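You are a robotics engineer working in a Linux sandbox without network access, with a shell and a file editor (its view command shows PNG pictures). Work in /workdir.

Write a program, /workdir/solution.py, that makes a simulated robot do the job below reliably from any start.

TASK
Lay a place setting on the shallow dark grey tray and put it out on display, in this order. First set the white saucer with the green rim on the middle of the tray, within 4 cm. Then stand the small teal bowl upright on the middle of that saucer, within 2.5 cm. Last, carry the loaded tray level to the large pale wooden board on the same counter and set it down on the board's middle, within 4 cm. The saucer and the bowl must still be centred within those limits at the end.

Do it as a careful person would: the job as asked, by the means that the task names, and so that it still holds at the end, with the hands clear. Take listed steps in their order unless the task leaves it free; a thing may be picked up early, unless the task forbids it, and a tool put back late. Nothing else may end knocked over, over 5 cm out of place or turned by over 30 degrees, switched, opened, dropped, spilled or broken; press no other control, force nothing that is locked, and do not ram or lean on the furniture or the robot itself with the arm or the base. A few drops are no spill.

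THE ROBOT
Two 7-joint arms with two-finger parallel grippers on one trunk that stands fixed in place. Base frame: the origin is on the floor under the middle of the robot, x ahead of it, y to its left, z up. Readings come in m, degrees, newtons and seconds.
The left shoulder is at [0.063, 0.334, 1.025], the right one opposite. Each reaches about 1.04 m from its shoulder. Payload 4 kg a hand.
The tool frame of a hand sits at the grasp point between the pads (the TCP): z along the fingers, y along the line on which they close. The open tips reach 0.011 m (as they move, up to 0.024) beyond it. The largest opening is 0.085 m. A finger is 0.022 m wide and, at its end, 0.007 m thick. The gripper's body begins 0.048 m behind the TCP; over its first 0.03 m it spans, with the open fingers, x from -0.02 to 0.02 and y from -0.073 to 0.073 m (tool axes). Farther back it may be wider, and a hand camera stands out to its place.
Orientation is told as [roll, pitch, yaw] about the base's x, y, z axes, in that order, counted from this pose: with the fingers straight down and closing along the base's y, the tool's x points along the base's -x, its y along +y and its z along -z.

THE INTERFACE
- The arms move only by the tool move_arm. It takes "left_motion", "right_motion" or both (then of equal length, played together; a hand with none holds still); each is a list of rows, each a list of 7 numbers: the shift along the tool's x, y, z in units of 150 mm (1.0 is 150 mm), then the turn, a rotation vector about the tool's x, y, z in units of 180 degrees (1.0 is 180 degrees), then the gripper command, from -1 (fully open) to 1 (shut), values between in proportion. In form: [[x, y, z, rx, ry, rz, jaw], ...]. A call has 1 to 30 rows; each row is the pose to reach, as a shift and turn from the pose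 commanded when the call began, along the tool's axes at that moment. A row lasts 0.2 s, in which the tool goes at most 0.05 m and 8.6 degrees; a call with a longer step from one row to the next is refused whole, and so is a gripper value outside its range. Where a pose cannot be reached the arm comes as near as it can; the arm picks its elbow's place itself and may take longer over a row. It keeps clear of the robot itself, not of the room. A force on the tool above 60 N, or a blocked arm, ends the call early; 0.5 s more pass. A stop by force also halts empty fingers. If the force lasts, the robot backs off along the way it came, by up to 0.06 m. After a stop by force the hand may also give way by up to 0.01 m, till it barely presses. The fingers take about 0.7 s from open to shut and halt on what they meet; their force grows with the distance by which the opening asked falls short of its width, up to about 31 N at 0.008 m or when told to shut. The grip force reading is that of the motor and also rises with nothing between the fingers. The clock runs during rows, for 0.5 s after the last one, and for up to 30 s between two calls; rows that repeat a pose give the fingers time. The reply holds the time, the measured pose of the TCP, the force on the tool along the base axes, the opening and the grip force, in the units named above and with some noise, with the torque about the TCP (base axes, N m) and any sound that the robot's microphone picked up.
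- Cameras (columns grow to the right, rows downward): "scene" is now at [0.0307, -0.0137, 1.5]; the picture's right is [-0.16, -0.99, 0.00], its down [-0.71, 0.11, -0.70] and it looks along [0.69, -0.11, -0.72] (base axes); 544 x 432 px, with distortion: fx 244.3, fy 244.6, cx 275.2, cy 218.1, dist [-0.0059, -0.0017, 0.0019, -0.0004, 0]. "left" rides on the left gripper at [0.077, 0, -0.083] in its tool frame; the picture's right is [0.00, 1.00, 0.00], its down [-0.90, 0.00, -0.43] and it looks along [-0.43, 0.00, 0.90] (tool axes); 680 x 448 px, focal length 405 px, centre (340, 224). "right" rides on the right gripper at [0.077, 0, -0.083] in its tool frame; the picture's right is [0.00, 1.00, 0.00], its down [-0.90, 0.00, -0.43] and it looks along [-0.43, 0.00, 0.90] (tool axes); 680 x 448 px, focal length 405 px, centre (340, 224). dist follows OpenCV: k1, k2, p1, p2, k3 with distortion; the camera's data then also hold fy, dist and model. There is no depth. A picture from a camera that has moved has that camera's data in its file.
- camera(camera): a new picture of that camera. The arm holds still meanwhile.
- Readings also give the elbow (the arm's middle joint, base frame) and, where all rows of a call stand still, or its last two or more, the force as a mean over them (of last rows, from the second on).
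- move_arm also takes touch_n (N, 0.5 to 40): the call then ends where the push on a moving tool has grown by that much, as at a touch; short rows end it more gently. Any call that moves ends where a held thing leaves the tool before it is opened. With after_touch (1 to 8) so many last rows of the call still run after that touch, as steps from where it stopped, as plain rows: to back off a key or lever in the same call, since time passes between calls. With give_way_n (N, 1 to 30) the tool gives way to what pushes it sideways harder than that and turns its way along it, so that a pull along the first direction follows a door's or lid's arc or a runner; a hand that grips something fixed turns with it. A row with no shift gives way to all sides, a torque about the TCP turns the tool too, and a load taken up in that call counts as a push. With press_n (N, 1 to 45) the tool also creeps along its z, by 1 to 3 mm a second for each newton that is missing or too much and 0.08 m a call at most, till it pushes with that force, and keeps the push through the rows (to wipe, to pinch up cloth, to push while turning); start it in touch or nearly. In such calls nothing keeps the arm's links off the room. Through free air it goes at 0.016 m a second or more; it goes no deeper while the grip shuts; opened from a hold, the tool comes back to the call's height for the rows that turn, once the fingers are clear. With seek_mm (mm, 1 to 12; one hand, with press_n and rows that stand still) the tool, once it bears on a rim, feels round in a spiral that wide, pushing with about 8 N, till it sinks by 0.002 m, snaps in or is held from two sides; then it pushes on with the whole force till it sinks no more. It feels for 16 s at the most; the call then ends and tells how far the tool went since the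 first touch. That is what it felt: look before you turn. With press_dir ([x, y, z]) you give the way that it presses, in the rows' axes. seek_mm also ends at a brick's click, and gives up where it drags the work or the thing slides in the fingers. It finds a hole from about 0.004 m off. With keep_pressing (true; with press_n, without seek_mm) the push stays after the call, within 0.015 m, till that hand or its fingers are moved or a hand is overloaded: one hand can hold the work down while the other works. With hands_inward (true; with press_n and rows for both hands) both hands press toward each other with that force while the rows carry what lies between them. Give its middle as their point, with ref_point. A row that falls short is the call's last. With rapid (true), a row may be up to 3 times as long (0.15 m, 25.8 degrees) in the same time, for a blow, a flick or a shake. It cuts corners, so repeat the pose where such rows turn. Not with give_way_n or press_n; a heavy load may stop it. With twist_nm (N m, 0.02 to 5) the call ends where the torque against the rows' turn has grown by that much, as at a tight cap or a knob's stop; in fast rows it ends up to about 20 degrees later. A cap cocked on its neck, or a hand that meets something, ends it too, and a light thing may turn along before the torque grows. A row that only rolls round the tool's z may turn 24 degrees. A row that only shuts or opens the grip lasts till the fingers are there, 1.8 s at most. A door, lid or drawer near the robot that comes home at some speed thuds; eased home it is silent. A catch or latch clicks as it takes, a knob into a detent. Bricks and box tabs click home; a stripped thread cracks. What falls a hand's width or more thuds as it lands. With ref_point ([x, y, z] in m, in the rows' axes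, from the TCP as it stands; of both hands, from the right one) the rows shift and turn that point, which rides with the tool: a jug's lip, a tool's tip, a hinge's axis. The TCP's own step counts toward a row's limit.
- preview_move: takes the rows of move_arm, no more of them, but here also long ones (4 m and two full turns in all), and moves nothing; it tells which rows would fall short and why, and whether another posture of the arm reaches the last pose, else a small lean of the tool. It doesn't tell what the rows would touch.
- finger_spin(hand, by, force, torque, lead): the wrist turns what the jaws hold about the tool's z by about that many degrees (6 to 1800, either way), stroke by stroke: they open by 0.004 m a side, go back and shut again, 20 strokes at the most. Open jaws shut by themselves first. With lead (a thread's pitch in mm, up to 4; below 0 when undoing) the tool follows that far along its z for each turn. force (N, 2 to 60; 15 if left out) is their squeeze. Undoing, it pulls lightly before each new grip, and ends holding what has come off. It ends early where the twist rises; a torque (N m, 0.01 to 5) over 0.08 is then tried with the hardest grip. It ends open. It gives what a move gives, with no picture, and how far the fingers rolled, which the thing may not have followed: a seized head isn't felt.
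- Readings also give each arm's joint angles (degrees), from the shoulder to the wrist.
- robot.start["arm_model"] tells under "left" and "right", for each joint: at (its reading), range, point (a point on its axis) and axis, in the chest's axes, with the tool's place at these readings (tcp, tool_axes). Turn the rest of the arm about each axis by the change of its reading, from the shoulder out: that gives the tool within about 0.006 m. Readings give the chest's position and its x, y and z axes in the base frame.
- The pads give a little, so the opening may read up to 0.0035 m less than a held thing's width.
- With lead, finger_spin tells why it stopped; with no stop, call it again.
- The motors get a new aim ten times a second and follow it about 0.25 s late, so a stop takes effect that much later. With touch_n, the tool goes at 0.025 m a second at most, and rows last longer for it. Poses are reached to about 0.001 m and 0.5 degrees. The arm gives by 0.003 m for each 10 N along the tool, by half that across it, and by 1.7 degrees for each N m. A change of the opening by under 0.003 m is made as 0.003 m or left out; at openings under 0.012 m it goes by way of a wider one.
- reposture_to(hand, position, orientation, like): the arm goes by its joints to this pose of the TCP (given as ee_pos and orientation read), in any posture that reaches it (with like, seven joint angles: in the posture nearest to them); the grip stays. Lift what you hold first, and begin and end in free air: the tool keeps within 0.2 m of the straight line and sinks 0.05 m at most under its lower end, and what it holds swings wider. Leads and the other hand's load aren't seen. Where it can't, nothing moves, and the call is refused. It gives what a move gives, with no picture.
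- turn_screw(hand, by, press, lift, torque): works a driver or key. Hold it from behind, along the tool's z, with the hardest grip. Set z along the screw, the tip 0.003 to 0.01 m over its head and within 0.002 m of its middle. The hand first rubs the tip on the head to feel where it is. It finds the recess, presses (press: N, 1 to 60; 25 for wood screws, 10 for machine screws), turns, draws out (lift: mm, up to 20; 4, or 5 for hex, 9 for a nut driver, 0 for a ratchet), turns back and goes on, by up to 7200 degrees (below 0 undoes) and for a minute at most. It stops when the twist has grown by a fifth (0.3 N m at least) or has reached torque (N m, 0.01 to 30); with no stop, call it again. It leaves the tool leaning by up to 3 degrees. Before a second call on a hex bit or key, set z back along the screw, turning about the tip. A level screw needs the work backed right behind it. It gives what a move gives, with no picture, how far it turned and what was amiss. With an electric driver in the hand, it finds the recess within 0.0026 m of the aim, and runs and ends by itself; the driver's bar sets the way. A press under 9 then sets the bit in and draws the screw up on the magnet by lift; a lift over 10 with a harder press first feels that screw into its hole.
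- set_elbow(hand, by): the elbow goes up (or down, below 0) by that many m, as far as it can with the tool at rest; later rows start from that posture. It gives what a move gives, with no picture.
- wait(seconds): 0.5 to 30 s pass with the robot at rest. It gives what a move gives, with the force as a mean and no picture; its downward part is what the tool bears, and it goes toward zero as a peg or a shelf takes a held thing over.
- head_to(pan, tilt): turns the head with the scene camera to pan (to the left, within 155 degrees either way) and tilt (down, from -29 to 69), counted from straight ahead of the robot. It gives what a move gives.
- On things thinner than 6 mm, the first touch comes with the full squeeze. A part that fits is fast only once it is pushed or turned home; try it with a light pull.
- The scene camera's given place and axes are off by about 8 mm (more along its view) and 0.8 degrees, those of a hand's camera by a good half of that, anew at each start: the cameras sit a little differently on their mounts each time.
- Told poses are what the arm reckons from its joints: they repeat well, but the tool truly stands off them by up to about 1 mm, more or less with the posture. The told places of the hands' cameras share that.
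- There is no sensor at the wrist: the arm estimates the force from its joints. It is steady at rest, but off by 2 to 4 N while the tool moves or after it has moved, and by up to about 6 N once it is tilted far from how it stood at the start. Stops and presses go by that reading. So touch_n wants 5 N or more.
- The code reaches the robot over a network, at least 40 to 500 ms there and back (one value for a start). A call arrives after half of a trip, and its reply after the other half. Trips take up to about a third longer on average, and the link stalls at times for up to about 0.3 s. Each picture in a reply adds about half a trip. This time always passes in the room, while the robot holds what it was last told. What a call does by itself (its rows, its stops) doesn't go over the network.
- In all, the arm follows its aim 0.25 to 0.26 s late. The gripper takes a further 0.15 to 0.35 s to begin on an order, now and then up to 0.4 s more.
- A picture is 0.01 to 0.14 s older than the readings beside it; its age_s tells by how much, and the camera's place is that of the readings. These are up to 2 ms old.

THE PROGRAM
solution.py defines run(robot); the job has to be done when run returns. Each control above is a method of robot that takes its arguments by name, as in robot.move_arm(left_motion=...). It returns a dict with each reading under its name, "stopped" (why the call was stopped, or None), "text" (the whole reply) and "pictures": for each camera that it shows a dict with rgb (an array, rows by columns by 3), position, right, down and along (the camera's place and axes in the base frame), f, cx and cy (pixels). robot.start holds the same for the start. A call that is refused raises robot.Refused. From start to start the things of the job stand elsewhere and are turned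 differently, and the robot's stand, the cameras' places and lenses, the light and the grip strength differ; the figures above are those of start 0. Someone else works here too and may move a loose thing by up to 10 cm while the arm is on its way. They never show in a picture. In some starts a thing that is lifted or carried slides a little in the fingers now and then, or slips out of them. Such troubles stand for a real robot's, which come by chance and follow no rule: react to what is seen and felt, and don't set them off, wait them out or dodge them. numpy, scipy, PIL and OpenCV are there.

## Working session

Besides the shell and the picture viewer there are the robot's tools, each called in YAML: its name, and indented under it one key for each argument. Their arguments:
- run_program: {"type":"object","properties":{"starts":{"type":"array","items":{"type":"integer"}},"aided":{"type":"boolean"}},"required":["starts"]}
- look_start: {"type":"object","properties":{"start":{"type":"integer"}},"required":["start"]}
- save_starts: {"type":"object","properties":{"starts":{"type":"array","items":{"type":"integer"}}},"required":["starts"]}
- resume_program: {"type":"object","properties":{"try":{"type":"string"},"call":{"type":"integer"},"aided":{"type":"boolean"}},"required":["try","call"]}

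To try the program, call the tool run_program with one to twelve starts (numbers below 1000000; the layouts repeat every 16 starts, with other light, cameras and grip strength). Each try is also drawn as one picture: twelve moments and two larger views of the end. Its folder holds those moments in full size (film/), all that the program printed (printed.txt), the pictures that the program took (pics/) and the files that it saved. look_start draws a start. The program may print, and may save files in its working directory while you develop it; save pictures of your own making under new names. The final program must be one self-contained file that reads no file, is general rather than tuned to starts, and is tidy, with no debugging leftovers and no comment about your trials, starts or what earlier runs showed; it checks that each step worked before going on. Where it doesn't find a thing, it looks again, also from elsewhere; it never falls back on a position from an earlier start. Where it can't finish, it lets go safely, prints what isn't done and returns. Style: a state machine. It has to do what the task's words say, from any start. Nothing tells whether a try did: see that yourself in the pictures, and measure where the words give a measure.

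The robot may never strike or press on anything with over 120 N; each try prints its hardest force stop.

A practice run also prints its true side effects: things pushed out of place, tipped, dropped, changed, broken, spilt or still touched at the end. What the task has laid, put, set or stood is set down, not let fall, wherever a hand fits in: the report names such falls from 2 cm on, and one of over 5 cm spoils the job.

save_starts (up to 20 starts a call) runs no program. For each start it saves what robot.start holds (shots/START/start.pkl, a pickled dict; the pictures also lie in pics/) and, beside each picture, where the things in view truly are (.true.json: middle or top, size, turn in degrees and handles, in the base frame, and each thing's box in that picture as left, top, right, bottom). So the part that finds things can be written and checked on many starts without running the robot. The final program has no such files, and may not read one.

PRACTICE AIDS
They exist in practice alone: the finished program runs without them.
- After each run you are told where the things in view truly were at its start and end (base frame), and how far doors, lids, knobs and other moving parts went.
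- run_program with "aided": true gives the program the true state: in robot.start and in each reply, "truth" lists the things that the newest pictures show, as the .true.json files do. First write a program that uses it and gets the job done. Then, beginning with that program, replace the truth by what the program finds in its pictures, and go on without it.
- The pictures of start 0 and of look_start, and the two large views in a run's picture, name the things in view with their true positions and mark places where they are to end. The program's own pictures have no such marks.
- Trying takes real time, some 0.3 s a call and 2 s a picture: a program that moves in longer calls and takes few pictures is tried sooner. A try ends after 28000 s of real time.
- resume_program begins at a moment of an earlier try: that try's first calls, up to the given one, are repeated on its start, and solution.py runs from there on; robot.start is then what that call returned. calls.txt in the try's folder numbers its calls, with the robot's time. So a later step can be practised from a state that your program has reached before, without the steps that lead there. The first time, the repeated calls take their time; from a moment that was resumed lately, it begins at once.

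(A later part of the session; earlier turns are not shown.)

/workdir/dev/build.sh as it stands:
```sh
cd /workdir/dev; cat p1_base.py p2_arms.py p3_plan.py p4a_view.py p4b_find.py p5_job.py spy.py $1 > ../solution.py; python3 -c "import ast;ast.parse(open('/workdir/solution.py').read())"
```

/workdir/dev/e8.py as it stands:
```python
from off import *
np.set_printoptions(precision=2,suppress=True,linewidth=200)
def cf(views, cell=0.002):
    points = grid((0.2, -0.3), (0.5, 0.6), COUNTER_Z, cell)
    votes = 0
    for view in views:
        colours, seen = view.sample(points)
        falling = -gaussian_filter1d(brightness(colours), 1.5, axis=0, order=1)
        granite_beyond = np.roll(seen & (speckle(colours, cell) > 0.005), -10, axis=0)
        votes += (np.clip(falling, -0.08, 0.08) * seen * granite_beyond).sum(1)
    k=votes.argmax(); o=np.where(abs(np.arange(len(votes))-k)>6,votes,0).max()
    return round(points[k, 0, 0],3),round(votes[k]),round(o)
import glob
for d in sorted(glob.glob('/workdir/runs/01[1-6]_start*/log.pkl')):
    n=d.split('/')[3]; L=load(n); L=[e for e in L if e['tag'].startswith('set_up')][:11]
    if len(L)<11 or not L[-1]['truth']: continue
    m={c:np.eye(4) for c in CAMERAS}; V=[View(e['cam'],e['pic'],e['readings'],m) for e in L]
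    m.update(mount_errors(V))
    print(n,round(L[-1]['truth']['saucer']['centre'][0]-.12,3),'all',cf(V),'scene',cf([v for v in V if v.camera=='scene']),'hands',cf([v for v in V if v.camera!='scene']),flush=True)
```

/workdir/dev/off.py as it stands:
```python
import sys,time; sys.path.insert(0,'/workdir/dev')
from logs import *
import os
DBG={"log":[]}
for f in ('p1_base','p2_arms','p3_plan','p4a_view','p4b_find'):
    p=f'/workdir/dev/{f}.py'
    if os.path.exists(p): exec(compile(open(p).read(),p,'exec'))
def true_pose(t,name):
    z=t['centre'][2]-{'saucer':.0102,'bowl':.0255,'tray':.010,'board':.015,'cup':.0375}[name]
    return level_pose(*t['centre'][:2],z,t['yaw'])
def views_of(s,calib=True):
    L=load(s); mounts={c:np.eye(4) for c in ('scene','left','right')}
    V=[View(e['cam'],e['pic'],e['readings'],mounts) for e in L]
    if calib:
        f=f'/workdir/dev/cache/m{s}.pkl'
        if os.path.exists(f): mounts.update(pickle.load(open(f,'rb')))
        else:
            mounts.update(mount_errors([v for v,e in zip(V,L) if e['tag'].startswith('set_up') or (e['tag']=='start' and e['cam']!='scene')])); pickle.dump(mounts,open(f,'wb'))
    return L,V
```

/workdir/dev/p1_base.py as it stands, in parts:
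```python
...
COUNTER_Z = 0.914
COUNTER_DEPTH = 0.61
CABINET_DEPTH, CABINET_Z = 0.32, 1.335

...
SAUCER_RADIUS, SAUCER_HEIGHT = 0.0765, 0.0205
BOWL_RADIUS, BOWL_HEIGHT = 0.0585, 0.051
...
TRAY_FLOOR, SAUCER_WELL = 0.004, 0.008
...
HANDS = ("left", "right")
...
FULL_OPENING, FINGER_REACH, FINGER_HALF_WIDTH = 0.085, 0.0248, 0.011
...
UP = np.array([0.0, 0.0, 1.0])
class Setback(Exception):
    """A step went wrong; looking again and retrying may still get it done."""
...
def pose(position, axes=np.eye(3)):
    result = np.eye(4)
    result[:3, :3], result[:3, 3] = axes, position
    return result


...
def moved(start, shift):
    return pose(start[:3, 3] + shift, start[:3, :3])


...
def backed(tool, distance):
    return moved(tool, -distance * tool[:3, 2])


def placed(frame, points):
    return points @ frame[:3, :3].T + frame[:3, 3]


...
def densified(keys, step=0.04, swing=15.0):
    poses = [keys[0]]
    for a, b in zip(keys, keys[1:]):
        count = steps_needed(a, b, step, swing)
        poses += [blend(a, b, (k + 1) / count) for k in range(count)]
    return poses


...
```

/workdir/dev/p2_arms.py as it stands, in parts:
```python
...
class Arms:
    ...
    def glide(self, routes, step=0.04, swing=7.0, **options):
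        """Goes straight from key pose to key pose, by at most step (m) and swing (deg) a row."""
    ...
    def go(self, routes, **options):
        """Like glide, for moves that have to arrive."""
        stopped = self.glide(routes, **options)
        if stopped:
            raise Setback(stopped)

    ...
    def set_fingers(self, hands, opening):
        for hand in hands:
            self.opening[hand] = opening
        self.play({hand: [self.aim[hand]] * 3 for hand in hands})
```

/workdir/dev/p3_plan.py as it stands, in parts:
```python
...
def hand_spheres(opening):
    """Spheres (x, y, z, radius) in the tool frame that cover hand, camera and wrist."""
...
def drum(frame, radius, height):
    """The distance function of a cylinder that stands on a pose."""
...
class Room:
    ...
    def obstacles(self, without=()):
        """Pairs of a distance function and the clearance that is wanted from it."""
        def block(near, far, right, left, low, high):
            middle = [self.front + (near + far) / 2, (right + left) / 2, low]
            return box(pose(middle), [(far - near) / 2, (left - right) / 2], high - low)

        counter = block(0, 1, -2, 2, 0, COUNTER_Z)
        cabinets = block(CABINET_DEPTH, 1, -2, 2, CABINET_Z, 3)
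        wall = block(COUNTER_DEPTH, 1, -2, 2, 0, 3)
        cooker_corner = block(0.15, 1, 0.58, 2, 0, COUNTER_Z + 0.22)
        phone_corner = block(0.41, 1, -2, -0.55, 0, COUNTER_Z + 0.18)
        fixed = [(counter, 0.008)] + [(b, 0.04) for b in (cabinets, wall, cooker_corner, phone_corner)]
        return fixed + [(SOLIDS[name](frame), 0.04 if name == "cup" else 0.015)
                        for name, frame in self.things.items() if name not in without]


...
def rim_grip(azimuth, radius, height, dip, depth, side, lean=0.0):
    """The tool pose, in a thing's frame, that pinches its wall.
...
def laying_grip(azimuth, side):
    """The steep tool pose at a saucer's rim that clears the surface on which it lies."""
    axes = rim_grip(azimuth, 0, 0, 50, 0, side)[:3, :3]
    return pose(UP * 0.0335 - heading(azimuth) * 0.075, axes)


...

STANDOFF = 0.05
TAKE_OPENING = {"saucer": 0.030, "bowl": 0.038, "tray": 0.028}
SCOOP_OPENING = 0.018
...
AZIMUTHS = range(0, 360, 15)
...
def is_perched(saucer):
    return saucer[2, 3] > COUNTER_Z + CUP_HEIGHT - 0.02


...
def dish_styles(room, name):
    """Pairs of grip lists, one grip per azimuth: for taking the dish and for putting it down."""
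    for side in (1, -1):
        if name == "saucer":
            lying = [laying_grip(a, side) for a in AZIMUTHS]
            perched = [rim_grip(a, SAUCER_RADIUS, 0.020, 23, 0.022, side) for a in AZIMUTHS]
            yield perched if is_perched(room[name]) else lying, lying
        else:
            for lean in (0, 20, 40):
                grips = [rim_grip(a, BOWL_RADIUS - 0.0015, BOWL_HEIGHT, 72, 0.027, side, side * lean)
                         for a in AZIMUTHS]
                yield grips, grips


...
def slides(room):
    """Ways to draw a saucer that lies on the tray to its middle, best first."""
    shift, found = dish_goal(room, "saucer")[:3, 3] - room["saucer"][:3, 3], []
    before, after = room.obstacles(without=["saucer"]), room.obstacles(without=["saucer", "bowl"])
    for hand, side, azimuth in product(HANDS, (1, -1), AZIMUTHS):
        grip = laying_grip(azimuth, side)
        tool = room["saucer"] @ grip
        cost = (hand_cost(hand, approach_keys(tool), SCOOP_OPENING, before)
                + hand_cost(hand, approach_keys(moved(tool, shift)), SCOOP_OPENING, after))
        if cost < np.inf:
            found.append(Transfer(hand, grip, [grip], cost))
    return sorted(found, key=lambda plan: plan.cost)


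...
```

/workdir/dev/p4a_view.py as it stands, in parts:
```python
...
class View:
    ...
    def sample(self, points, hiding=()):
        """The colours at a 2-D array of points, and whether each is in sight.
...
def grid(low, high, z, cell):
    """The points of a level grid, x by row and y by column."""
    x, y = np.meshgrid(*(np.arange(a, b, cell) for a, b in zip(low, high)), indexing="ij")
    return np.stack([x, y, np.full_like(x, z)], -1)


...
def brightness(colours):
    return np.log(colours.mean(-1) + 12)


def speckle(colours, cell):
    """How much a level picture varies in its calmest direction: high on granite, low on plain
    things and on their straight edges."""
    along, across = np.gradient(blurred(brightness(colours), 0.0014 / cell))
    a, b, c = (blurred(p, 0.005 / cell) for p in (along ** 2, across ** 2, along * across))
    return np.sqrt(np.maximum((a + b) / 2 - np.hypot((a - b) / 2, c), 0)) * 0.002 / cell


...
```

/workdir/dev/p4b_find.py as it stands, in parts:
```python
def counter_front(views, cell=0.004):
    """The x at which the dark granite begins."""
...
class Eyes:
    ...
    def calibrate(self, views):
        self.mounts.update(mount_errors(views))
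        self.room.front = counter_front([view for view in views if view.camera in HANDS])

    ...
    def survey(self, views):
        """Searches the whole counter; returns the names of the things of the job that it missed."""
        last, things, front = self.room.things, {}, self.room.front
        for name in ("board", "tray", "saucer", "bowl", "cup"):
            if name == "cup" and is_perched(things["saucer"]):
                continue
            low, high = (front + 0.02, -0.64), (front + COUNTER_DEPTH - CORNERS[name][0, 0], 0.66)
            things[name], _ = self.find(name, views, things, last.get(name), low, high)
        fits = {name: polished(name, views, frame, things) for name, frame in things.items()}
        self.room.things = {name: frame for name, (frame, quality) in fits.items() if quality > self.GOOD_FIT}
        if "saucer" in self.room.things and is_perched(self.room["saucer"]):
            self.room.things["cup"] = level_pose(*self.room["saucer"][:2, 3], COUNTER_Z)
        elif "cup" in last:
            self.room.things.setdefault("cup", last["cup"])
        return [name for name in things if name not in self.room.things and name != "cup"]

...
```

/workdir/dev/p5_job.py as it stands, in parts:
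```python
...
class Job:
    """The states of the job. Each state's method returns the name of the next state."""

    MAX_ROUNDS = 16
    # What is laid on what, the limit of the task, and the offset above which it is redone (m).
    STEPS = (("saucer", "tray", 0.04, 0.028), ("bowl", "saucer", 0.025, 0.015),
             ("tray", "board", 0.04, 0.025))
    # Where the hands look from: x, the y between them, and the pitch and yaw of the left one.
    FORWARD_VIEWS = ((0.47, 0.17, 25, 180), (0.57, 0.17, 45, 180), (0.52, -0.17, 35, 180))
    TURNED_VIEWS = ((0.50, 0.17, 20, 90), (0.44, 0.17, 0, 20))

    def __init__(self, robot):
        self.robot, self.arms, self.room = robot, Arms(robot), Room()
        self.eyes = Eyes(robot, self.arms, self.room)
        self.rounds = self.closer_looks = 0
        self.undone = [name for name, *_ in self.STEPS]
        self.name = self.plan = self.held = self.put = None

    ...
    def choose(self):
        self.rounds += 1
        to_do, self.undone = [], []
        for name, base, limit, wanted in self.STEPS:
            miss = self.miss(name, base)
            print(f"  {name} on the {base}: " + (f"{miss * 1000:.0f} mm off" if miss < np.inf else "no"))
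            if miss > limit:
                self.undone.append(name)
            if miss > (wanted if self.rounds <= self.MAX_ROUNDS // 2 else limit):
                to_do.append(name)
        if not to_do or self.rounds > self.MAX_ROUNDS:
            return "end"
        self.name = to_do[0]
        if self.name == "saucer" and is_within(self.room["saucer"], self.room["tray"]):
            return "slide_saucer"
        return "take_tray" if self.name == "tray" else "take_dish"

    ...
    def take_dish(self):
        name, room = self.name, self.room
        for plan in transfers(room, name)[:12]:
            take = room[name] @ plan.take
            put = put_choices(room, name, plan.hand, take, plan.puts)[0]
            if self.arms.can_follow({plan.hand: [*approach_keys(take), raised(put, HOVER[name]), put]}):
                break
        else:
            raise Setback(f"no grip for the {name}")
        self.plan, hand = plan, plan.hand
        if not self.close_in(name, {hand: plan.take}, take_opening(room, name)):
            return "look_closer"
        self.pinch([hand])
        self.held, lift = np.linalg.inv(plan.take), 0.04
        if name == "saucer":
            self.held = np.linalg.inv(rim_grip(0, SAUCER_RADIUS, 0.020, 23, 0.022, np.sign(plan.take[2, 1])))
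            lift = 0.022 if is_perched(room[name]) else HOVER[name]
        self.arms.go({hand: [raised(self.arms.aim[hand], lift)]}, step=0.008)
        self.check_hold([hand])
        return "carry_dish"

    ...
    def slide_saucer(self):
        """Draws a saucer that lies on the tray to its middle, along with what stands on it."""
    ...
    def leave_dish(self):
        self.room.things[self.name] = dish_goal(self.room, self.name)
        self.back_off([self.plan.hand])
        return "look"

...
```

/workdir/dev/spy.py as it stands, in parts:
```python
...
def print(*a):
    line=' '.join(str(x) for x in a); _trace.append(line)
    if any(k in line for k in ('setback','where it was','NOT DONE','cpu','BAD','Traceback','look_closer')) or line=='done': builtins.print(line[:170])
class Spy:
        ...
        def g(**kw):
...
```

```bash
cd /workdir/dev; export OMP_NUM_THREADS=1 OPENBLAS_NUM_THREADS=1; sed -i "s/    if len(L)<11 or not L\[-1\]\['truth'\]: continue/    if len(L)<10 or not L[-1]['truth'] or '015_start19' in n: continue/; s/'scene',cf(\[v for v in V if v.camera=='scene'\]),//; s/round(points\[k, 0, 0\],3)/round(float(points[k,0,0]),3)/" e8.py; python3 e8.py
```

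```text
014_start16 0.4 all (0.414, 89, 29) hands (0.414, 72, 32)
014_start18 0.35 all (0.364, 80, 21) hands (0.364, 55, 9)
015_start17 0.4 all (0.412, 87, 33) hands (0.414, 67, 23)
015_start20 0.3 all (0.31, 40, 25) hands (0.312, 13, 8)
016_start19 0.35 all (0.36, 49, 30) hands (0.358, 32, 12)
016_start21 0.3 all (0.312, 34, 30) hands (0.458, 12, 9)
016_start22 0.35 all (0.36, 54, 21) hands (0.358, 38, 10)
016_start23 0.3 all (0.312, 41, 26) hands (0.314, 18, 6)
016_start24 0.35 all (0.36, 50, 26) hands (0.358, 30, 10)
016_start25 0.4 all (0.414, 85, 32) hands (0.414, 62, 16)
016_start26 0.4 all (0.414, 83, 28) hands (0.414, 57, 22)
016_start27 0.35 all (0.362, 72, 23) hands (0.358, 46, 13)
```

```bash
cd /workdir/dev; python3 - <<'E'
def sub(f,a,b):
    s=open(f).read(); assert s.count(a)==1,(f,a,s.count(a)); open(f,'w').write(s.replace(a,b))
s=open('p4b_find.py').read(); i=s.index('\n\n# -----')
s='''def counter_front(views, cell=0.002):
    """The x of the long straight edge at which the dark granite begins."""
    points, votes = grid((0.2, -0.3), (0.5, 0.6), COUNTER_Z, cell), 0
    for view in views:
        colours, seen = view.sample(points)
        darkening = -gaussian_filter1d(brightness(colours), 1.5, axis=0, order=1)
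        granite_beyond = np.roll(seen & (speckle(colours, cell) > 0.005), -10, axis=0)
        votes += (np.clip(darkening, -0.08, 0.08) * seen * granite_beyond).sum(1)
    return points[votes.argmax(), 0, 0]
'''+s[i:]
open('p4b_find.py','w').write(s)
sub('p4b_find.py','counter_front([view for view in views if view.camera in HANDS])','counter_front(views)')
sub('p4b_find.py','(front + 0.02, -0.64)','(front, -0.64)')
sub('p1_base.py','COUNTER_DEPTH = 0.61\nCABINET_DEPTH, CABINET_Z = 0.32,','COUNTER_DEPTH = 0.60\nCABINET_DEPTH, CABINET_Z = 0.308,')
sub('p3_plan.py','block(0, 1, -2, 2, 0, COUNTER_Z)','block(-0.012, 1, -2, 2, 0, COUNTER_Z)')
sub('p3_plan.py','block(0.15, 1,','block(0.138, 1,')
sub('p3_plan.py','block(0.41, 1,','block(0.398, 1,')
sub('p5_job.py','''    FORWARD_VIEWS = ((0.47, 0.17, 25, 180), (0.57, 0.17, 45, 180), (0.52, -0.17, 35, 180))
''','''    FORWARD_VIEWS = ((0.41, 0.10, 10, 180), (0.47, 0.17, 25, 180), (0.57, 0.17, 45, 180),
                     (0.52, -0.17, 35, 180))
''')
E
sed -i 's/r.front=r\[.saucer.\]\[0,3\]-0.12/r.front=r["saucer"][0,3]-0.108/' plantest.py
cat > x3.py <<'E'

def experiment(spy,job):
    """saucer mislaid once; later drawn off-centre again with the bowl on it"""
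    done=set(); lay,choose=job.lay_saucer,job.choose
    rng=np.random.default_rng(int(spy.start['right_ee_pos'][1]*1e4)%1000)
    def away():
        t=job.room['tray']; return t[:3,1]*rng.choice([-1,1])*0.055+t[:3,0]*rng.uniform(-.022,.022)
    def lay2():
        if 's' not in done:
            done.add('s'); d=job.room['tray'][:3,1]; d=d*np.sign(d@(job.put[:3,3]-job.room['tray'][:3,3]))*-1
            job.put=moved(job.put,d*0.05)
        return lay()
    def choose2():
        st=choose()
        if st=='take_tray' and 'b' not in done:
            done.add('b'); g=globals(); real=g['dish_goal']; d=away()
            g['dish_goal']=lambda room,name: moved(real(room,name),d)
            job.name='saucer'; print('setback: forced slide',d)
            try: job.slide_saucer(); job.leave_dish()
            finally: g['dish_goal']=real
            return 'look'
        return st
    job.lay_saucer,job.choose=lay2,choose2
E
sh build.sh x3.py
```

```text
(no output)
```

run_program:
  starts: [21,28,29,30]
  aided: true

```text
start 21: the program ran to its end; ended at 379 s after 174 calls; force stops 0; side effects: none; picture: runs/017_start21/film.png
truly, at the start (base frame, m): saucer middle [0.42, 0.35, 0.999], turned -90.0 degrees; cookie sheet middle [0.682, 0.038, 0.924], turned 11.0 degrees; dip bowl middle [0.639, 0.375, 0.94], turned 100.0 degrees; spare shelf board middle [0.455, -0.416, 0.929], turned -172.0 degrees; scoop cup middle [0.42, 0.35, 0.952], turned -90.0 degrees; cutlery stack top drawer middle [0.522, 0.484, 0.759], slid to 0.0 (shut 0.0, open 0.41); end cabinet drawer middle [0.516, -0.206, 0.757], slid to 0.0 (shut 0.0, open 0.41)
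truly, at the end (base frame, m): saucer middle [0.463, -0.408, 0.958], turned -127.0 degrees; cookie sheet middle [0.454, -0.415, 0.954], turned -5.0 degrees; dip bowl middle [0.466, -0.408, 0.982], turned 86.0 degrees; spare shelf board middle [0.455, -0.416, 0.929], turned -172.0 degrees; scoop cup middle [0.42, 0.35, 0.952], turned -90.0 degrees; slow cooker lid middle [0.615, 0.865, 1.152], turned -90.0 degrees
truly, parts that move: cutlery stack top drawer slides from 0 (shut) to 410 (open) mm: 0 at the start, 0 to 0 on the way, 0 at the end; end cabinet drawer slides from 0 (shut) to 410 (open) mm: 0 at the start, 0 to 0 on the way, 0 at the end; erase button slides from 0 (shut) to 2 (open) mm: -0 at the start, -0 to -0 on the way, -0 at the end; play button slides from 0 (shut) to 2 (open) mm: -0 at the start, -0 to -0 on the way, -0 at the end; slow cooker off button slides from 0 (shut) to 2 (open) mm: -0 at the start, -0 to -0 on the way, -0 at the end; cutlery stack middle drawer slides from 0 (shut) to 410 (open) mm: 0 at the start, 0 to 0 on the way, 0 at the end
setback: forced slide [-0.02642313  0.05093888  0.        ]
  setback: no grip for the saucer
 204.1 s  look_closer
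  setback: stopped in row 9 (left hand): the held thing left the tool; the commanded pose is now the measured one
 279.9 s  look_closer
     eyes 66 board(0.66) 1.6mm/0.3d; tray(0.41) 9.4mm BAD/-0.1d; saucer(0.51) 4.3mm; bowl(0.67) 2.8mm; cup(0.63) 0.5mm
done
cpu 67.8

start 28: the program ran to its end; ended at 270 s after 135 calls; force stops 0; side effects: none; picture: runs/017_start28/film.png
truly, at the start (base frame, m): saucer middle [0.52, 0.25, 0.999], turned -90.0 degrees; cookie sheet middle [0.559, -0.068, 0.924], turned 95.0 degrees; dip bowl middle [0.608, 0.429, 0.94], turned 38.0 degrees; spare shelf board middle [0.594, -0.424, 0.929], turned 96.0 degrees; scoop cup middle [0.52, 0.25, 0.952], turned -90.0 degrees
truly, at the end (base frame, m): saucer middle [0.592, -0.428, 0.958], turned -105.0 degrees; cookie sheet middle [0.593, -0.425, 0.954], turned 80.0 degrees; dip bowl middle [0.594, -0.429, 0.982], turned 16.0 degrees; spare shelf board middle [0.594, -0.424, 0.929], turned 96.0 degrees; slow cooker off button middle [0.555, 0.734, 0.998], slid to -0.0 (shut 0.0, open 0.002); slow cooker mode button middle [0.553, 0.778, 0.998], slid to -0.0 (shut 0.0, open 0.002); slow cooker lid middle [0.715, 0.765, 1.152], turned -90.0 degrees
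truly, parts that move: slow cooker off button slides from 0 (shut) to 2 (open) mm: -0 at the start, -0 to -0 on the way, -0 at the end; slow cooker mode button slides from 0 (shut) to 2 (open) mm: -0 at the start, -0 to -0 on the way, -0 at the end; cutlery stack top drawer slides from 0 (shut) to 410 (open) mm: 0 at the start, 0 to 0 on the way, 0 at the end; end cabinet drawer slides from 0 (shut) to 410 (open) mm: 0 at the start, 0 to 0 on the way, 0 at the end; cutlery stack middle drawer slides from 0 (shut) to 410 (open) mm: 0 at the start, 0 to 0 on the way, 0 at the end
setback: forced slide [-0.05390554 -0.01399934  0.        ]
  setback: no grip for the saucer
 186.1 s  look_closer
done
cpu 49.6

start 29: the program ran to its end; ended at 300 s after 148 calls; force stops 0; side effects: none; picture: runs/017_start29/film.png
truly, at the start (base frame, m): saucer middle [0.52, 0.25, 0.999], turned -90.0 degrees; cookie sheet middle [0.54, 0.009, 0.924], turned -80.0 degrees; dip bowl middle [0.674, 0.281, 0.94], turned 56.0 degrees; spare shelf board middle [0.569, -0.424, 0.929], turned -175.0 degrees; scoop cup middle [0.52, 0.25, 0.952], turned -90.0 degrees
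truly, at the end (base frame, m): saucer middle [0.564, -0.415, 0.958], turned -118.0 degrees; cookie sheet middle [0.566, -0.425, 0.954], turned -110.0 degrees; dip bowl middle [0.564, -0.416, 0.982], turned 26.0 degrees; spare shelf board middle [0.569, -0.424, 0.929], turned -175.0 degrees; slow cooker lid middle [0.715, 0.765, 1.152], turned -90.0 degrees
truly, parts that move: cutlery stack top drawer slides from 0 (shut) to 410 (open) mm: 0 at the start, 0 to 0 on the way, 0 at the end; end cabinet drawer slides from 0 (shut) to 410 (open) mm: 0 at the start, 0 to 0 on the way, 0 at the end; slow cooker off button slides from 0 (shut) to 2 (open) mm: -0 at the start, -0 to -0 on the way, -0 at the end; cutlery stack middle drawer slides from 0 (shut) to 410 (open) mm: 0 at the start, 0 to 0 on the way, 0 at the end; erase button slides from 0 (shut) to 2 (open) mm: -0 at the start, -0 to -0 on the way, -0 at the end; play button slides from 0 (shut) to 2 (open) mm: -0 at the start, -0 to -0 on the way, -0 at the end
  setback: the fingers met something on the way to the saucer
 131.8 s  look_closer
setback: forced slide [ 0.05731871 -0.0083382  -0.        ]
  setback: no grip for the saucer
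 208.1 s  look_closer
done
cpu 59.5

start 30: the program ran to its end; ended at 304 s after 134 calls; force stops 0; side effects: none; picture: runs/017_start30/film.png
truly, at the start (base frame, m): saucer middle [0.52, 0.3, 0.999], turned -90.0 degrees; cookie sheet middle [0.566, 0.05, 0.924], turned -25.0 degrees; dip bowl middle [0.773, 0.41, 0.94], turned 175.0 degrees; spare shelf board middle [0.63, -0.35, 0.929], turned -90.0 degrees; scoop cup middle [0.52, 0.3, 0.952], turned -90.0 degrees
truly, at the end (base frame, m): saucer middle [0.637, -0.351, 0.958], turned -77.0 degrees; cookie sheet middle [0.631, -0.351, 0.954], turned -11.0 degrees; dip bowl middle [0.636, -0.352, 0.982], turned -169.0 degrees; spare shelf board middle [0.63, -0.35, 0.929], turned -90.0 degrees; scoop cup middle [0.52, 0.3, 0.952], turned -90.0 degrees
truly, parts that move: cutlery stack top drawer slides from 0 (shut) to 410 (open) mm: 0 at the start, 0 to 0 on the way, 0 at the end; end cabinet drawer slides from 0 (shut) to 410 (open) mm: 0 at the start, 0 to 0 on the way, 0 at the end; slow cooker off button slides from 0 (shut) to 2 (open) mm: -0 at the start, -0 to -0 on the way, -0 at the end; erase button slides from 0 (shut) to 2 (open) mm: -0 at the start, -0 to -0 on the way, -0 at the end; play button slides from 0 (shut) to 2 (open) mm: -0 at the start, -0 to -0 on the way, -0 at the end
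setback: forced slide [-0.02784464 -0.04768538  0.        ]
  setback: no grip for the saucer
 199.4 s  look_closer
done
cpu 51.0
```

```bash
cd /workdir; for s in 21 28 29 30; do echo == $s; sed -E 's/ q\[[^]]*\]//g' runs/017_start$s/trace.txt | awk '/slide_saucer/{p=1} /s  look$|look_closer/{p=0} p||/saucer on the/' | cut -c1-190 | head -32; done
```

```text
== 21
  saucer on the tray: no
  saucer on the tray: 51 mm off
 122.7 s  slide_saucer
     # 52 l [0.57, 0.0624, 1.0836] Fz-1.1 g0.0185   
     eyes 22 saucer(0.89) 1.0mm
     # 55 l [0.5687, 0.0627, 0.9886] Fz-0.9 g0.0185   
     eyes 24 saucer(0.87) 1.0mm
     # 58 l [0.5992, 0.0712, 0.9508] Fz0.1 g0.0185    saucer[0.675, 0.09, 0.928]y-117t0
     # 59 l [0.5992, 0.0706, 0.9522] Fz2.4 g0.0096    saucer[0.678, 0.091, 0.93]y-116t2
     # 60 l [0.6113, 0.0222, 0.9518] Fz1.5 g0.0092    saucer[0.688, 0.048, 0.929]y-111t2
     # 61 l [0.6112, 0.0215, 0.9509] Fz0.2 g0.0185    saucer[0.688, 0.048, 0.928]y-111t0
 150.0 s  leave_dish
     # 62 l [0.58, 0.013, 0.9898] Fz0.0 g0.0185   
     # 63 l [0.5797, 0.0132, 1.0834] Fz-1.9 g0.0185   
  saucer on the tray: 11 mm off
  saucer on the tray: 10 mm off
  saucer on the tray: 11 mm off
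  saucer on the tray: 11 mm off
  saucer on the tray: 8 mm off
== 28
  saucer on the tray: no
  saucer on the tray: 51 mm off
 106.8 s  slide_saucer
     # 51 l [0.5821, 0.0458, 1.0835] Fz-1.2 g0.018   
     eyes 22 saucer(0.82) 1.0mm
     # 54 l [0.5831, 0.0471, 0.9895] Fz-0.9 g0.018   
     eyes 24 saucer(0.8) 1.0mm
     # 57 l [0.5908, 0.0164, 0.9511] Fz-0.5 g0.018   
     # 58 l [0.591, 0.0163, 0.9525] Fz2.3 g0.0076    saucer[0.608, -0.061, 0.931]y-90t3
     # 59 l [0.5416, 0.0062, 0.9532] Fz2.5 g0.0076    saucer[0.559, -0.071, 0.931]y-90t3
     # 60 l [0.5405, 0.0049, 0.9513] Fz-1.0 g0.0176    saucer[0.558, -0.072, 0.928]y-90t0
 131.3 s  leave_dish
     # 61 l [0.532, 0.0366, 0.9892] Fz-0.7 g0.0176   
     # 62 l [0.5321, 0.0362, 1.0842] Fz-0.1 g0.0176   
  saucer on the tray: 3 mm off
  saucer on the tray: 5 mm off
  saucer on the tray: 4 mm off
  saucer on the tray: 6 mm off
== 29
  saucer on the tray: no
  saucer on the tray: 49 mm off
 110.1 s  slide_saucer
     # 51 r [0.5611, -0.0838, 1.0838] Fz0.4 g0.0179   
     eyes 22 saucer(0.85) 1.4mm
     # 54 r [0.5603, -0.0853, 0.989] Fz1.1 g0.0179   
     eyes 24 saucer(0.83) 1.4mm
     # 57 r [0.5669, -0.0633, 0.9628] Fz-0.3 g0.0179 10 (right hand): the force on the tool change   saucer[0.533, 0.016, 0.928]y-88t0
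  setback: the fingers met something on the way to the saucer
 128.1 s  let_go
     # 58 r [0.5581, -0.0943, 1.0016] Fz-0.9 g0.0179   
     # 59 r [0.5575, -0.0943, 1.0839] Fz-0.6 g0.0179   
  saucer on the tray: 10 mm off
  saucer on the tray: 11 mm off
  saucer on the tray: 11 mm off
  saucer on the tray: 15 mm off
== 30
  saucer on the tray: no
  saucer on the tray: 49 mm off
 116.3 s  slide_saucer
     # 51 l [0.4833, 0.0646, 1.0845] Fz-0.2 g0.018   
     eyes 22 saucer(0.89) 2.2mm
     # 54 l [0.4825, 0.065, 0.9905] Fz0.5 g0.018   
     eyes 24 saucer(0.87) 3.2mm
     # 57 l [0.5127, 0.0737, 0.9519] Fz-0.2 g0.018   
     # 58 l [0.5125, 0.0738, 0.9526] Fz1.5 g0.0068    saucer[0.591, 0.093, 0.93]y-93t2
     # 59 l [0.4933, 0.0299, 0.9527] Fz2.4 g0.0065    saucer[0.572, 0.049, 0.93]y-93t2
     # 60 l [0.4931, 0.029, 0.9524] Fz0.2 g0.018    saucer[0.571, 0.048, 0.928]y-92t0
 143.1 s  leave_dish
     # 61 l [0.4616, 0.0205, 0.99] Fz0.0 g0.018   
     # 62 l [0.4613, 0.0212, 1.0849] Fz-0.1 g0.018   
  saucer on the tray: 5 mm off
  saucer on the tray: 4 mm off
  saucer on the tray: 5 mm off
  saucer on the tray: 2 mm off
```

```bash
cd /workdir/dev; export OMP_NUM_THREADS=1 OPENBLAS_NUM_THREADS=1; cat > t7.py <<'E'
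exec(open('p1_base.py').read()+open('p3_plan.py').read())
bowl=drum(pose(UP*SAUCER_WELL),BOWL_RADIUS+.002,BOWL_HEIGHT)
for dip in (25,30,35,40,45,50):
  for side in (1,-1):
    for depth in (0.008,0.012,0.016):
        g=rim_grip(0,SAUCER_RADIUS,0.020,dip,depth,side); S=hand_spheres(0.018)
        c=np.stack([placed(p,S[:,:3]) for p in densified([backed(g,.05),g],.005)])
        print(dip,side,depth,np.round(g[:3,3],4),'bowl',round((bowl(c)-S[:,3]).min()*1000,1),'floor',round((c[...,2]-S[:,3]).min()*1000,1))
g=laying_grip(0,1); print(g[:3,3], placed(g,UP*FINGER_REACH))
E
python3 t7.py
```

```text
25 1 0.008 [-0.0917  0.      0.0271] bowl 3.7 floor -3.7
25 1 0.012 [-0.0881  0.      0.0254] bowl 0.1 floor -5.4
25 1 0.016 [-0.0845  0.      0.0237] bowl -3.5 floor -7.0
25 -1 0.008 [-0.0917  0.      0.0271] bowl 3.7 floor -3.7
25 -1 0.012 [-0.0881  0.      0.0254] bowl 0.1 floor -5.4
25 -1 0.016 [-0.0845  0.      0.0237] bowl -3.5 floor -7.0
30 1 0.008 [-0.091   0.      0.0284] bowl 2.9 floor 3.5
30 1 0.012 [-0.0876  0.      0.0264] bowl -0.6 floor 1.5
30 1 0.016 [-0.0841  0.      0.0244] bowl -4.0 floor -0.5
30 -1 0.008 [-0.091   0.      0.0284] bowl 2.9 floor 3.5
30 -1 0.012 [-0.0876  0.      0.0264] bowl -0.6 floor 1.5
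30 -1 0.016 [-0.0841  0.      0.0244] bowl -4.0 floor -0.5
35 1 0.008 [-0.0903  0.      0.0296] bowl 2.2 floor 3.8
35 1 0.012 [-0.087   0.      0.0273] bowl -1.1 floor 1.5
35 1 0.016 [-0.0837  0.      0.025 ] bowl -4.3 floor -0.8
35 -1 0.008 [-0.0903  0.      0.0296] bowl 2.2 floor 3.8
35 -1 0.012 [-0.087   0.      0.0273] bowl -1.1 floor 1.5
35 -1 0.016 [-0.0837  0.      0.025 ] bowl -4.3 floor -0.8
40 1 0.008 [-0.0894  0.      0.0308] bowl 1.6 floor 4.1
40 1 0.012 [-0.0863  0.      0.0282] bowl -1.5 floor 1.5
40 1 0.016 [-0.0832  0.      0.0257] bowl -4.5 floor -1.0
40 -1 0.008 [-0.0894  0.      0.0308] bowl 1.6 floor 4.1
40 -1 0.012 [-0.0863  0.      0.0282] bowl -1.5 floor 1.5
40 -1 0.016 [-0.0832  0.      0.0257] bowl -4.5 floor -1.0
45 1 0.008 [-0.0884  0.      0.0319] bowl 1.0 floor 4.6
45 1 0.012 [-0.0856  0.      0.0291] bowl -1.8 floor 1.7
45 1 0.016 [-0.0827  0.      0.0262] bowl -4.6 floor -1.1
45 -1 0.008 [-0.0884  0.      0.0319] bowl 1.0 floor 4.6
45 -1 0.012 [-0.0856  0.      0.0291] bowl -1.8 floor 1.7
45 -1 0.016 [-0.0827  0.      0.0262] bowl -4.6 floor -1.1
50 1 0.008 [-0.0873  0.      0.0329] bowl 0.6 floor 5.1
50 1 0.012 [-0.0847  0.      0.0298] bowl -2.0 floor 2.1
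50 1 0.016 [-0.0822  0.      0.0267] bowl -4.5 floor -1.0
50 -1 0.008 [-0.0873  0.      0.0329] bowl 0.6 floor 5.1
50 -1 0.012 [-0.0847  0.      0.0298] bowl -2.0 floor 2.1
50 -1 0.016 [-0.0822  0.      0.0267] bowl -4.5 floor -1.0
[-0.075   0.      0.0335] [-0.05905887  0.          0.0145021 ]
```

```bash
cd /workdir/dev; python3 - <<'E'
def sub(f,a,b):
    s=open(f).read(); assert s.count(a)==1,(f,a,s.count(a)); open(f,'w').write(s.replace(a,b))
sub('p3_plan.py','''    for hand, side, azimuth in product(HANDS, (1, -1), AZIMUTHS):
        grip = laying_grip(azimuth, side)
        tool = room["saucer"] @ grip
''','''    for hand, side, azimuth, dip in product(HANDS, (1, -1), AZIMUTHS, (35, 50)):
        grip = rim_grip(azimuth, SAUCER_RADIUS, 0.020, dip, 0.009, side)
        tool = room["saucer"] @ grip
''')
sub('p5_job.py','''        if not to_do or self.rounds > self.MAX_ROUNDS:
''','''        if "saucer" in to_do and "saucer" not in self.undone and "bowl" not in self.undone:
            to_do.remove("saucer")
        if not to_do or self.rounds > self.MAX_ROUNDS:
''')
E
sh build.sh x3.py
```

```text
(no output)
```

run_program:
  starts: [31,32,33]
  aided: true

```text
start 31: the program ran to its end; ended at 518 s after 298 calls; force stops 0; side effects: none; picture: runs/018_start31/film.png
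truly, at the start (base frame, m): saucer middle [0.47, 0.35, 0.999], turned -90.0 degrees; cookie sheet middle [0.728, 0.196, 0.924], turned 180.0 degrees; dip bowl middle [0.746, 0.454, 0.94], turned 11.0 degrees; spare shelf board middle [0.505, -0.303, 0.929], turned 175.0 degrees; scoop cup middle [0.47, 0.35, 0.952], turned -90.0 degrees
truly, at the end (base frame, m): saucer middle [0.51, -0.294, 0.958], turned -97.0 degrees; cookie sheet middle [0.506, -0.303, 0.954], turned -166.0 degrees; dip bowl middle [0.513, -0.296, 0.982], turned 21.0 degrees; spare shelf board middle [0.505, -0.303, 0.929], turned 175.0 degrees; scoop cup middle [0.47, 0.35, 0.952], turned -90.0 degrees
truly, parts that move: end cabinet drawer slides from 0 (shut) to 410 (open) mm: 0 at the start, 0 to 0 on the way, 0 at the end; cutlery stack top drawer slides from 0 (shut) to 410 (open) mm: 0 at the start, 0 to 0 on the way, 0 at the end; erase button slides from 0 (shut) to 2 (open) mm: -0 at the start, -0 to -0 on the way, -0 at the end; play button slides from 0 (shut) to 2 (open) mm: -0 at the start, -0 to -0 on the way, -0 at the end; slow cooker off button slides from 0 (shut) to 2 (open) mm: -0 at the start, -0 to -0 on the way, -0 at the end
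  setback: the saucer is not in the fingers
 127.3 s  look_closer
  setback: the saucer is not in the fingers
 177.2 s  look_closer
  setback: the saucer is not in the fingers
 227.8 s  look_closer
  setback: the saucer is not in the fingers
 276.6 s  look_closer
  setback: the saucer is not in the fingers
 332.2 s  look_closer
setback: forced slide [-0.00659553  0.055       0.        ]
done
cpu 109.7

start 32: the program ran to its end; ended at 361 s after 182 calls; force stops 0; side effects: none; picture: runs/018_start32/film.png
truly, at the start (base frame, m): saucer middle [0.52, 0.25, 0.999], turned -90.0 degrees; cookie sheet middle [0.724, -0.108, 0.924], turned -98.0 degrees; dip bowl middle [0.594, 0.418, 0.94], turned 37.0 degrees; spare shelf board middle [0.564, -0.486, 0.929], turned 2.0 degrees; scoop cup middle [0.52, 0.25, 0.952], turned -90.0 degrees
truly, at the end (base frame, m): saucer middle [0.567, -0.481, 0.958], turned -108.0 degrees; cookie sheet middle [0.563, -0.485, 0.954], turned -113.0 degrees; dip bowl middle [0.569, -0.473, 0.982], turned 9.0 degrees; spare shelf board middle [0.564, -0.486, 0.929], turned 2.0 degrees; slow cooker lid middle [0.715, 0.765, 1.152], turned -90.0 degrees
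truly, parts that move: cutlery stack top drawer slides from 0 (shut) to 410 (open) mm: 0 at the start, 0 to 0 on the way, 0 at the end; end cabinet drawer slides from 0 (shut) to 410 (open) mm: 0 at the start, 0 to 0 on the way, 0 at the end; slow cooker off button slides from 0 (shut) to 2 (open) mm: -0 at the start, -0 to -0 on the way, -0 at the end; cutlery stack middle drawer slides from 0 (shut) to 410 (open) mm: 0 at the start, 0 to 0 on the way, 0 at the end; erase button slides from 0 (shut) to 2 (open) mm: -0 at the start, -0 to -0 on the way, -0 at the end; play button slides from 0 (shut) to 2 (open) mm: -0 at the start, -0 to -0 on the way, -0 at the end
  the bowl is not where it was
 157.3 s  look_closer
setback: forced slide [ 0.0546296  -0.00645473  0.        ]
done
cpu 63.3

start 33: the program ran to its end; ended at 549 s after 305 calls; force stops 0; side effects: none; picture: runs/018_start33/film.png
truly, at the start (base frame, m): saucer middle [0.52, 0.3, 0.999], turned -90.0 degrees; cookie sheet middle [0.61, 0.037, 0.924], turned 176.0 degrees; dip bowl middle [0.768, 0.456, 0.94], turned 41.0 degrees; spare shelf board middle [0.57, -0.36, 0.929], turned 96.0 degrees; scoop cup middle [0.52, 0.3, 0.952], turned -90.0 degrees
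truly, at the end (base frame, m): saucer middle [0.56, -0.36, 0.958], turned -77.0 degrees; cookie sheet middle [0.571, -0.359, 0.954], turned 172.0 degrees; dip bowl middle [0.547, -0.36, 0.982], turned 65.0 degrees; spare shelf board middle [0.57, -0.36, 0.929], turned 96.0 degrees; scoop cup middle [0.52, 0.3, 0.952], turned -90.0 degrees
truly, parts that move: cutlery stack top drawer slides from 0 (shut) to 410 (open) mm: 0 at the start, 0 to 0 on the way, 0 at the end; end cabinet drawer slides from 0 (shut) to 410 (open) mm: 0 at the start, 0 to 0 on the way, 0 at the end; slow cooker off button slides from 0 (shut) to 2 (open) mm: -0 at the start, -0 to -0 on the way, -0 at the end; slow cooker mode button slides from 0 (shut) to 2 (open) mm: -0 at the start, -0 to -0 on the way, -0 at the end; erase button slides from 0 (shut) to 2 (open) mm: -0 at the start, -0 to -0 on the way, -0 at the end; play button slides from 0 (shut) to 2 (open) mm: -0 at the start, -0 to -0 on the way, -0 at the end
  setback: the saucer is not in the fingers
 127.5 s  look_closer
  setback: the saucer is not in the fingers
 180.6 s  look_closer
  setback: the saucer is not in the fingers
 234.1 s  look_closer
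  setback: the saucer is not in the fingers
 289.4 s  look_closer
setback: forced slide [-0.0102756  0.0558364  0.       ]
  setback: stopped in row 8 (right hand): the held thing left the tool; the commanded pose is now the measured one
 465.6 s  look_closer
done
cpu 117.1
```

```bash
cd /workdir; for s in 31 33; do echo == $s; sed -E 's/ q\[[^]]*\]//g' runs/018_start$s/trace.txt | awk '/slide_saucer|forced/{p=1} /s  look$|look_closer|let_go|leave_dish/{p=0} p||/saucer on the tray/' | grep -v eyes| cut -c1-190 | head -70; done
```

```text
== 31
  saucer on the tray: no
  saucer on the tray: 48 mm off
 105.8 s  slide_saucer
     # 52 l [0.6433, 0.3299, 1.0839] Fz-0.7 g0.018   
     # 55 l [0.642, 0.3318, 0.9882] Fz1.3 g0.018   
     # 58 l [0.6655, 0.3087, 0.95] Fz0.8 g0.018   
     # 59 l [0.6651, 0.3092, 0.9502] Fz0.2 g0.0 3 (left hand): the held thing left the tool;    saucer[0.732, 0.248, 0.928]y-111t0
  setback: the saucer is not in the fingers
  saucer on the tray: 49 mm off
 144.5 s  slide_saucer
     # 83 l [0.6497, 0.3299, 1.0836] Fz-1.1 g0.018   
     # 86 l [0.6504, 0.3302, 0.9881] Fz0.5 g0.018   
     # 89 l [0.6715, 0.3079, 0.9502] Fz-0.4 g0.018   
     # 90 l [0.6715, 0.3079, 0.9502] Fz-1.1 g0.0    saucer[0.736, 0.244, 0.928]y-112t0
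  setback: the saucer is not in the fingers
  saucer on the tray: 46 mm off
 198.5 s  slide_saucer
     # 116 l [0.6552, 0.325, 1.0827] Fz0.6 g0.018   
     # 119 l [0.6535, 0.3266, 0.9876] Fz0.8 g0.018   
     # 122 l [0.6755, 0.3047, 0.9497] Fz-0.2 g0.018   
     # 123 l [0.6755, 0.3046, 0.9496] Fz-0.8 g0.0    saucer[0.739, 0.239, 0.928]y-112t0
  setback: the saucer is not in the fingers
  saucer on the tray: 41 mm off
 246.9 s  slide_saucer
     # 148 l [0.658, 0.3202, 1.0859] Fz-0.9 g0.018   
     # 151 l [0.6584, 0.3216, 0.99] Fz0.1 g0.018   
     # 154 l [0.6806, 0.2991, 0.9528] Fz0.2 g0.018   
     # 155 l [0.68, 0.2997, 0.9522] Fz0.7 g0.0    saucer[0.743, 0.235, 0.928]y-112t0
  setback: the saucer is not in the fingers
  saucer on the tray: 40 mm off
 297.8 s  slide_saucer
     # 181 l [0.6607, 0.3174, 1.0854] Fz0.1 g0.018   
     # 184 l [0.6599, 0.3181, 0.9896] Fz0.8 g0.018   
     # 187 l [0.6824, 0.2953, 0.9518] Fz0.9 g0.018   
     # 188 l [0.6822, 0.2958, 0.9543] Fz4.2 g0.0    saucer[0.743, 0.233, 0.929]y-113t1
  setback: the saucer is not in the fingers
  saucer on the tray: 39 mm off
  saucer on the tray: 38 mm off
setback: forced slide [-0.00659553  0.055       0.        ]
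     # 236 l [0.6427, 0.1729, 1.084] Fz1.0 g0.018   
     # 239 l [0.6434, 0.174, 0.989] Fz2.3 g0.018   
     # 242 l [0.671, 0.1899, 0.9508] Fz1.5 g0.0176   
     # 243 l [0.6722, 0.192, 0.9531] Fz3.4 g0.0064    saucer[0.747, 0.231, 0.93]y-116t3 bowl[0.751, 0.228, 0.953]y3t3
     # 244 l [0.65, 0.2076, 0.9532] Fz3.4 g0.0064    saucer[0.727, 0.245, 0.93]y-117t2 bowl[0.73, 0.241, 0.953]y2t2
     # 245 l [0.6493, 0.2096, 0.9509] Fz-0.2 g0.018    saucer[0.726, 0.245, 0.928]y-117t0 bowl[0.729, 0.243, 0.952]y2t0
     # 246 l [0.621, 0.1936, 0.9895] Fz0.7 g0.018   
     # 247 l [0.6208, 0.1929, 1.0853] Fz1.1 g0.018   
  saucer on the tray: 48 mm off
 430.6 s  slide_saucer
     # 253 l [0.6224, 0.3047, 1.0844] Fz0.8 g0.018   
     # 256 l [0.6236, 0.3065, 0.9891] Fz0.4 g0.018   
     # 259 l [0.6512, 0.2901, 0.9502] Fz0.9 g0.018   
     # 260 l [0.6513, 0.2892, 0.9522] Fz2.4 g0.0072    bowl[0.73, 0.245, 0.953]y4t1
     # 261 l [0.6569, 0.2423, 0.952] Fz2.2 g0.0068    saucer[0.735, 0.203, 0.928]y-112t0 bowl[0.737, 0.201, 0.952]y7t0
     # 262 l [0.6568, 0.2415, 0.9512] Fz0.2 g0.018   
  saucer on the tray: 8 mm off
  saucer on the tray: 9 mm off
== 33
  saucer on the tray: no
  saucer on the tray: 49 mm off
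 104.5 s  slide_saucer
     # 51 l [0.4967, 0.0552, 1.0843] Fz2.6 g0.0177   
     # 54 l [0.495, 0.0565, 0.9894] Fz2.5 g0.0177   
     # 57 l [0.5251, 0.0637, 0.9522] Fz4.3 g0.0172    saucer[0.571, 0.006, 0.946]y-101t24
     # 58 l [0.5255, 0.0638, 0.9517] Fz3.9 g0.0    saucer[0.575, 0.002, 0.938]y-104t13
  setback: the saucer is not in the fingers
  saucer on the tray: 38 mm off
 146.8 s  slide_saucer
     # 82 r [0.547, -0.0983, 1.0844] Fz1.0 g0.018   
     # 85 r [0.5473, -0.0993, 0.9886] Fz2.4 g0.018   
     # 88 r [0.5552, -0.0685, 0.9504] Fz0.0 g0.018   
     # 89 r [0.5552, -0.0686, 0.9504] Fz2.0 g0.0    saucer[0.577, 0.018, 0.928]y-82t0
  setback: the saucer is not in the fingers
  saucer on the tray: 35 mm off
 201.7 s  slide_saucer
     # 114 r [0.5464, -0.0915, 1.0841] Fz2.5 g0.018   
     # 117 r [0.5463, -0.0923, 0.9889] Fz2.6 g0.018   
     # 120 r [0.5549, -0.0613, 0.9496] Fz2.7 g0.018   
     # 121 r [0.5548, -0.0616, 0.9501] Fz1.8 g0.0    saucer[0.578, 0.025, 0.928]y-82t0
  setback: the saucer is not in the fingers
  saucer on the tray: 32 mm off
 257.2 s  slide_saucer
     # 147 r [0.5502, -0.0856, 1.0821] Fz1.7 g0.018   
     # 150 r [0.5503, -0.0869, 0.9872] Fz3.1 g0.018   
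     # 153 r [0.5589, -0.055, 0.9484] Fz1.7 g0.018   
     # 154 r [0.5587, -0.0551, 0.9484] Fz1.4 g0.0 3 (right hand): the held thing left the tool;   saucer[0.581, 0.033, 0.928]y-83t0
  setback: the saucer is not in the fingers
  saucer on the tray: 28 mm off
  saucer on the tray: 29 mm off
setback: forced slide [-0.0102756  0.0558364  0.       ]
     # 203 r [0.4947, -0.0441, 1.0831] Fz1.5 g0.018   
     # 206 r [0.4949, -0.0448, 0.9877] Fz1.3 g0.018   
     # 209 r [0.5176, -0.022, 0.9497] Fz1.3 g0.018   
     # 210 r [0.5197, -0.022, 0.9529] Fz4.7 g0.0048    saucer[0.578, 0.042, 0.932]y-76t5 bowl[0.567, 0.047, 0.954]y61t5
     # 211 r [0.5366, 0.0326, 0.9532] Fz4.9 g0.0048    saucer[0.591, 0.098, 0.93]y-73t3 bowl[0.58, 0.103, 0.953]y64t3
     # 212 r [0.5365, 0.0327, 0.9533] Fz0.7 g0.018    saucer[0.591, 0.098, 0.928]y-74t0 bowl[0.582, 0.103, 0.952]y63t0
     # 213 r [0.5133, 0.0101, 0.9881] Fz-0.4 g0.018   
     # 214 r [0.5126, 0.0102, 1.0836] Fz0.9 g0.018   
  saucer on the tray: 64 mm off
 396.1 s  slide_saucer
     # 220 r [0.5865, -0.0191, 1.0832] Fz1.7 g0.018   
     # 223 r [0.5875, -0.0197, 0.9877] Fz-0.3 g0.018   
     # 226 r [0.588, 0.0128, 0.9495] Fz1.2 g0.018   
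     # 227 r [0.5884, 0.014, 0.9524] Fz4.7 g0.0048    saucer[0.588, 0.097, 0.929]y-71t2 bowl[0.576, 0.101, 0.952]y69t2
     # 228 r [0.6074, -0.0455, 0.9522] Fz3.5 g0.0048    saucer[0.606, 0.037, 0.929]y-70t1 bowl[0.594, 0.041, 0.952]y69t1
     # 229 r [0.6082, -0.0478, 0.9503] Fz0.5 g0.018   
  saucer on the tray: 5 mm off
  saucer on the tray: 10 mm off
  saucer on the tray: 13 mm off
```

```bash
cd /workdir/dev; python3 - <<'E'
def sub(f,a,b):
    s=open(f).read(); assert s.count(a)==1,(f,a,s.count(a)); open(f,'w').write(s.replace(a,b))
sub('p3_plan.py','''    for hand, side, azimuth, dip in product(HANDS, (1, -1), AZIMUTHS, (35, 50)):
        grip = rim_grip(azimuth, SAUCER_RADIUS, 0.020, dip, 0.009, side)
''','''    for hand, side, azimuth in product(HANDS, (1, -1), AZIMUTHS):
        grip = rim_grip(azimuth, SAUCER_RADIUS, 0.020, 35, 0.009, side)
''')
sub('p3_plan.py','''            lying = [laying_grip(a, side) for a in AZIMUTHS]
            perched = [rim_grip(a, SAUCER_RADIUS, 0.020, 23, 0.022, side) for a in AZIMUTHS]
            yield perched if is_perched(room[name]) else lying, lying
''','''            pinch = FULL_PINCH if is_perched(room[name]) else SCOOP_PINCH
            yield ([rim_grip(a, SAUCER_RADIUS, *pinch, side) for a in AZIMUTHS],
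                   [laying_grip(a, side) for a in AZIMUTHS])
''')
sub('p3_plan.py','0.020, 35, 0.009, side)','*EDGE_PINCH, side)')
sub('p3_plan.py','''STANDOFF = 0.05
''','''# Height, dip and depth of a pinch on the saucer: along its wall where there is room under it,
# steeper where it lies on a surface, and short of a bowl that may stand on it.
FULL_PINCH, SCOOP_PINCH, EDGE_PINCH = (0.020, 23, 0.022), (0.0245, 35, 0.016), (0.020, 35, 0.009)
STANDOFF = 0.05
''')
sub('p5_job.py','SAUCER_RADIUS, 0.020, 23, 0.022, np.sign','SAUCER_RADIUS, *FULL_PINCH, np.sign')
E
cat > x4.py <<'E'

def experiment(spy,job):
    """dishes let fall once each, part of the way"""
    done=set(); carry=job.carry_dish
    rng=np.random.default_rng(int(abs(spy.start['right_ee_pos'][1])*1e4))
    def carry2():
        if job.name in done: return carry()
        done.add(job.name); go=job.arms.go
        def go2(routes,**kw):
            job.arms.go=go; (h,keys),=routes.items(); P=densified([job.arms.aim[h]]+keys,step=.01)
            k=int(len(P)*rng.uniform(.3,.7)); go({h:P[1:k:4]},**kw)
            job.arms.set_fingers([h],0.03); job.arms.glide({h:[backed(job.arms.aim[h],.04)]},step=.01); raise Setback('forced drop '+job.name)
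        job.arms.go=go2
        return carry()
    job.carry_dish=carry2
    job.take_tray=lambda:'end'
E
sh build.sh x4.py
```

```text
(no output)
```

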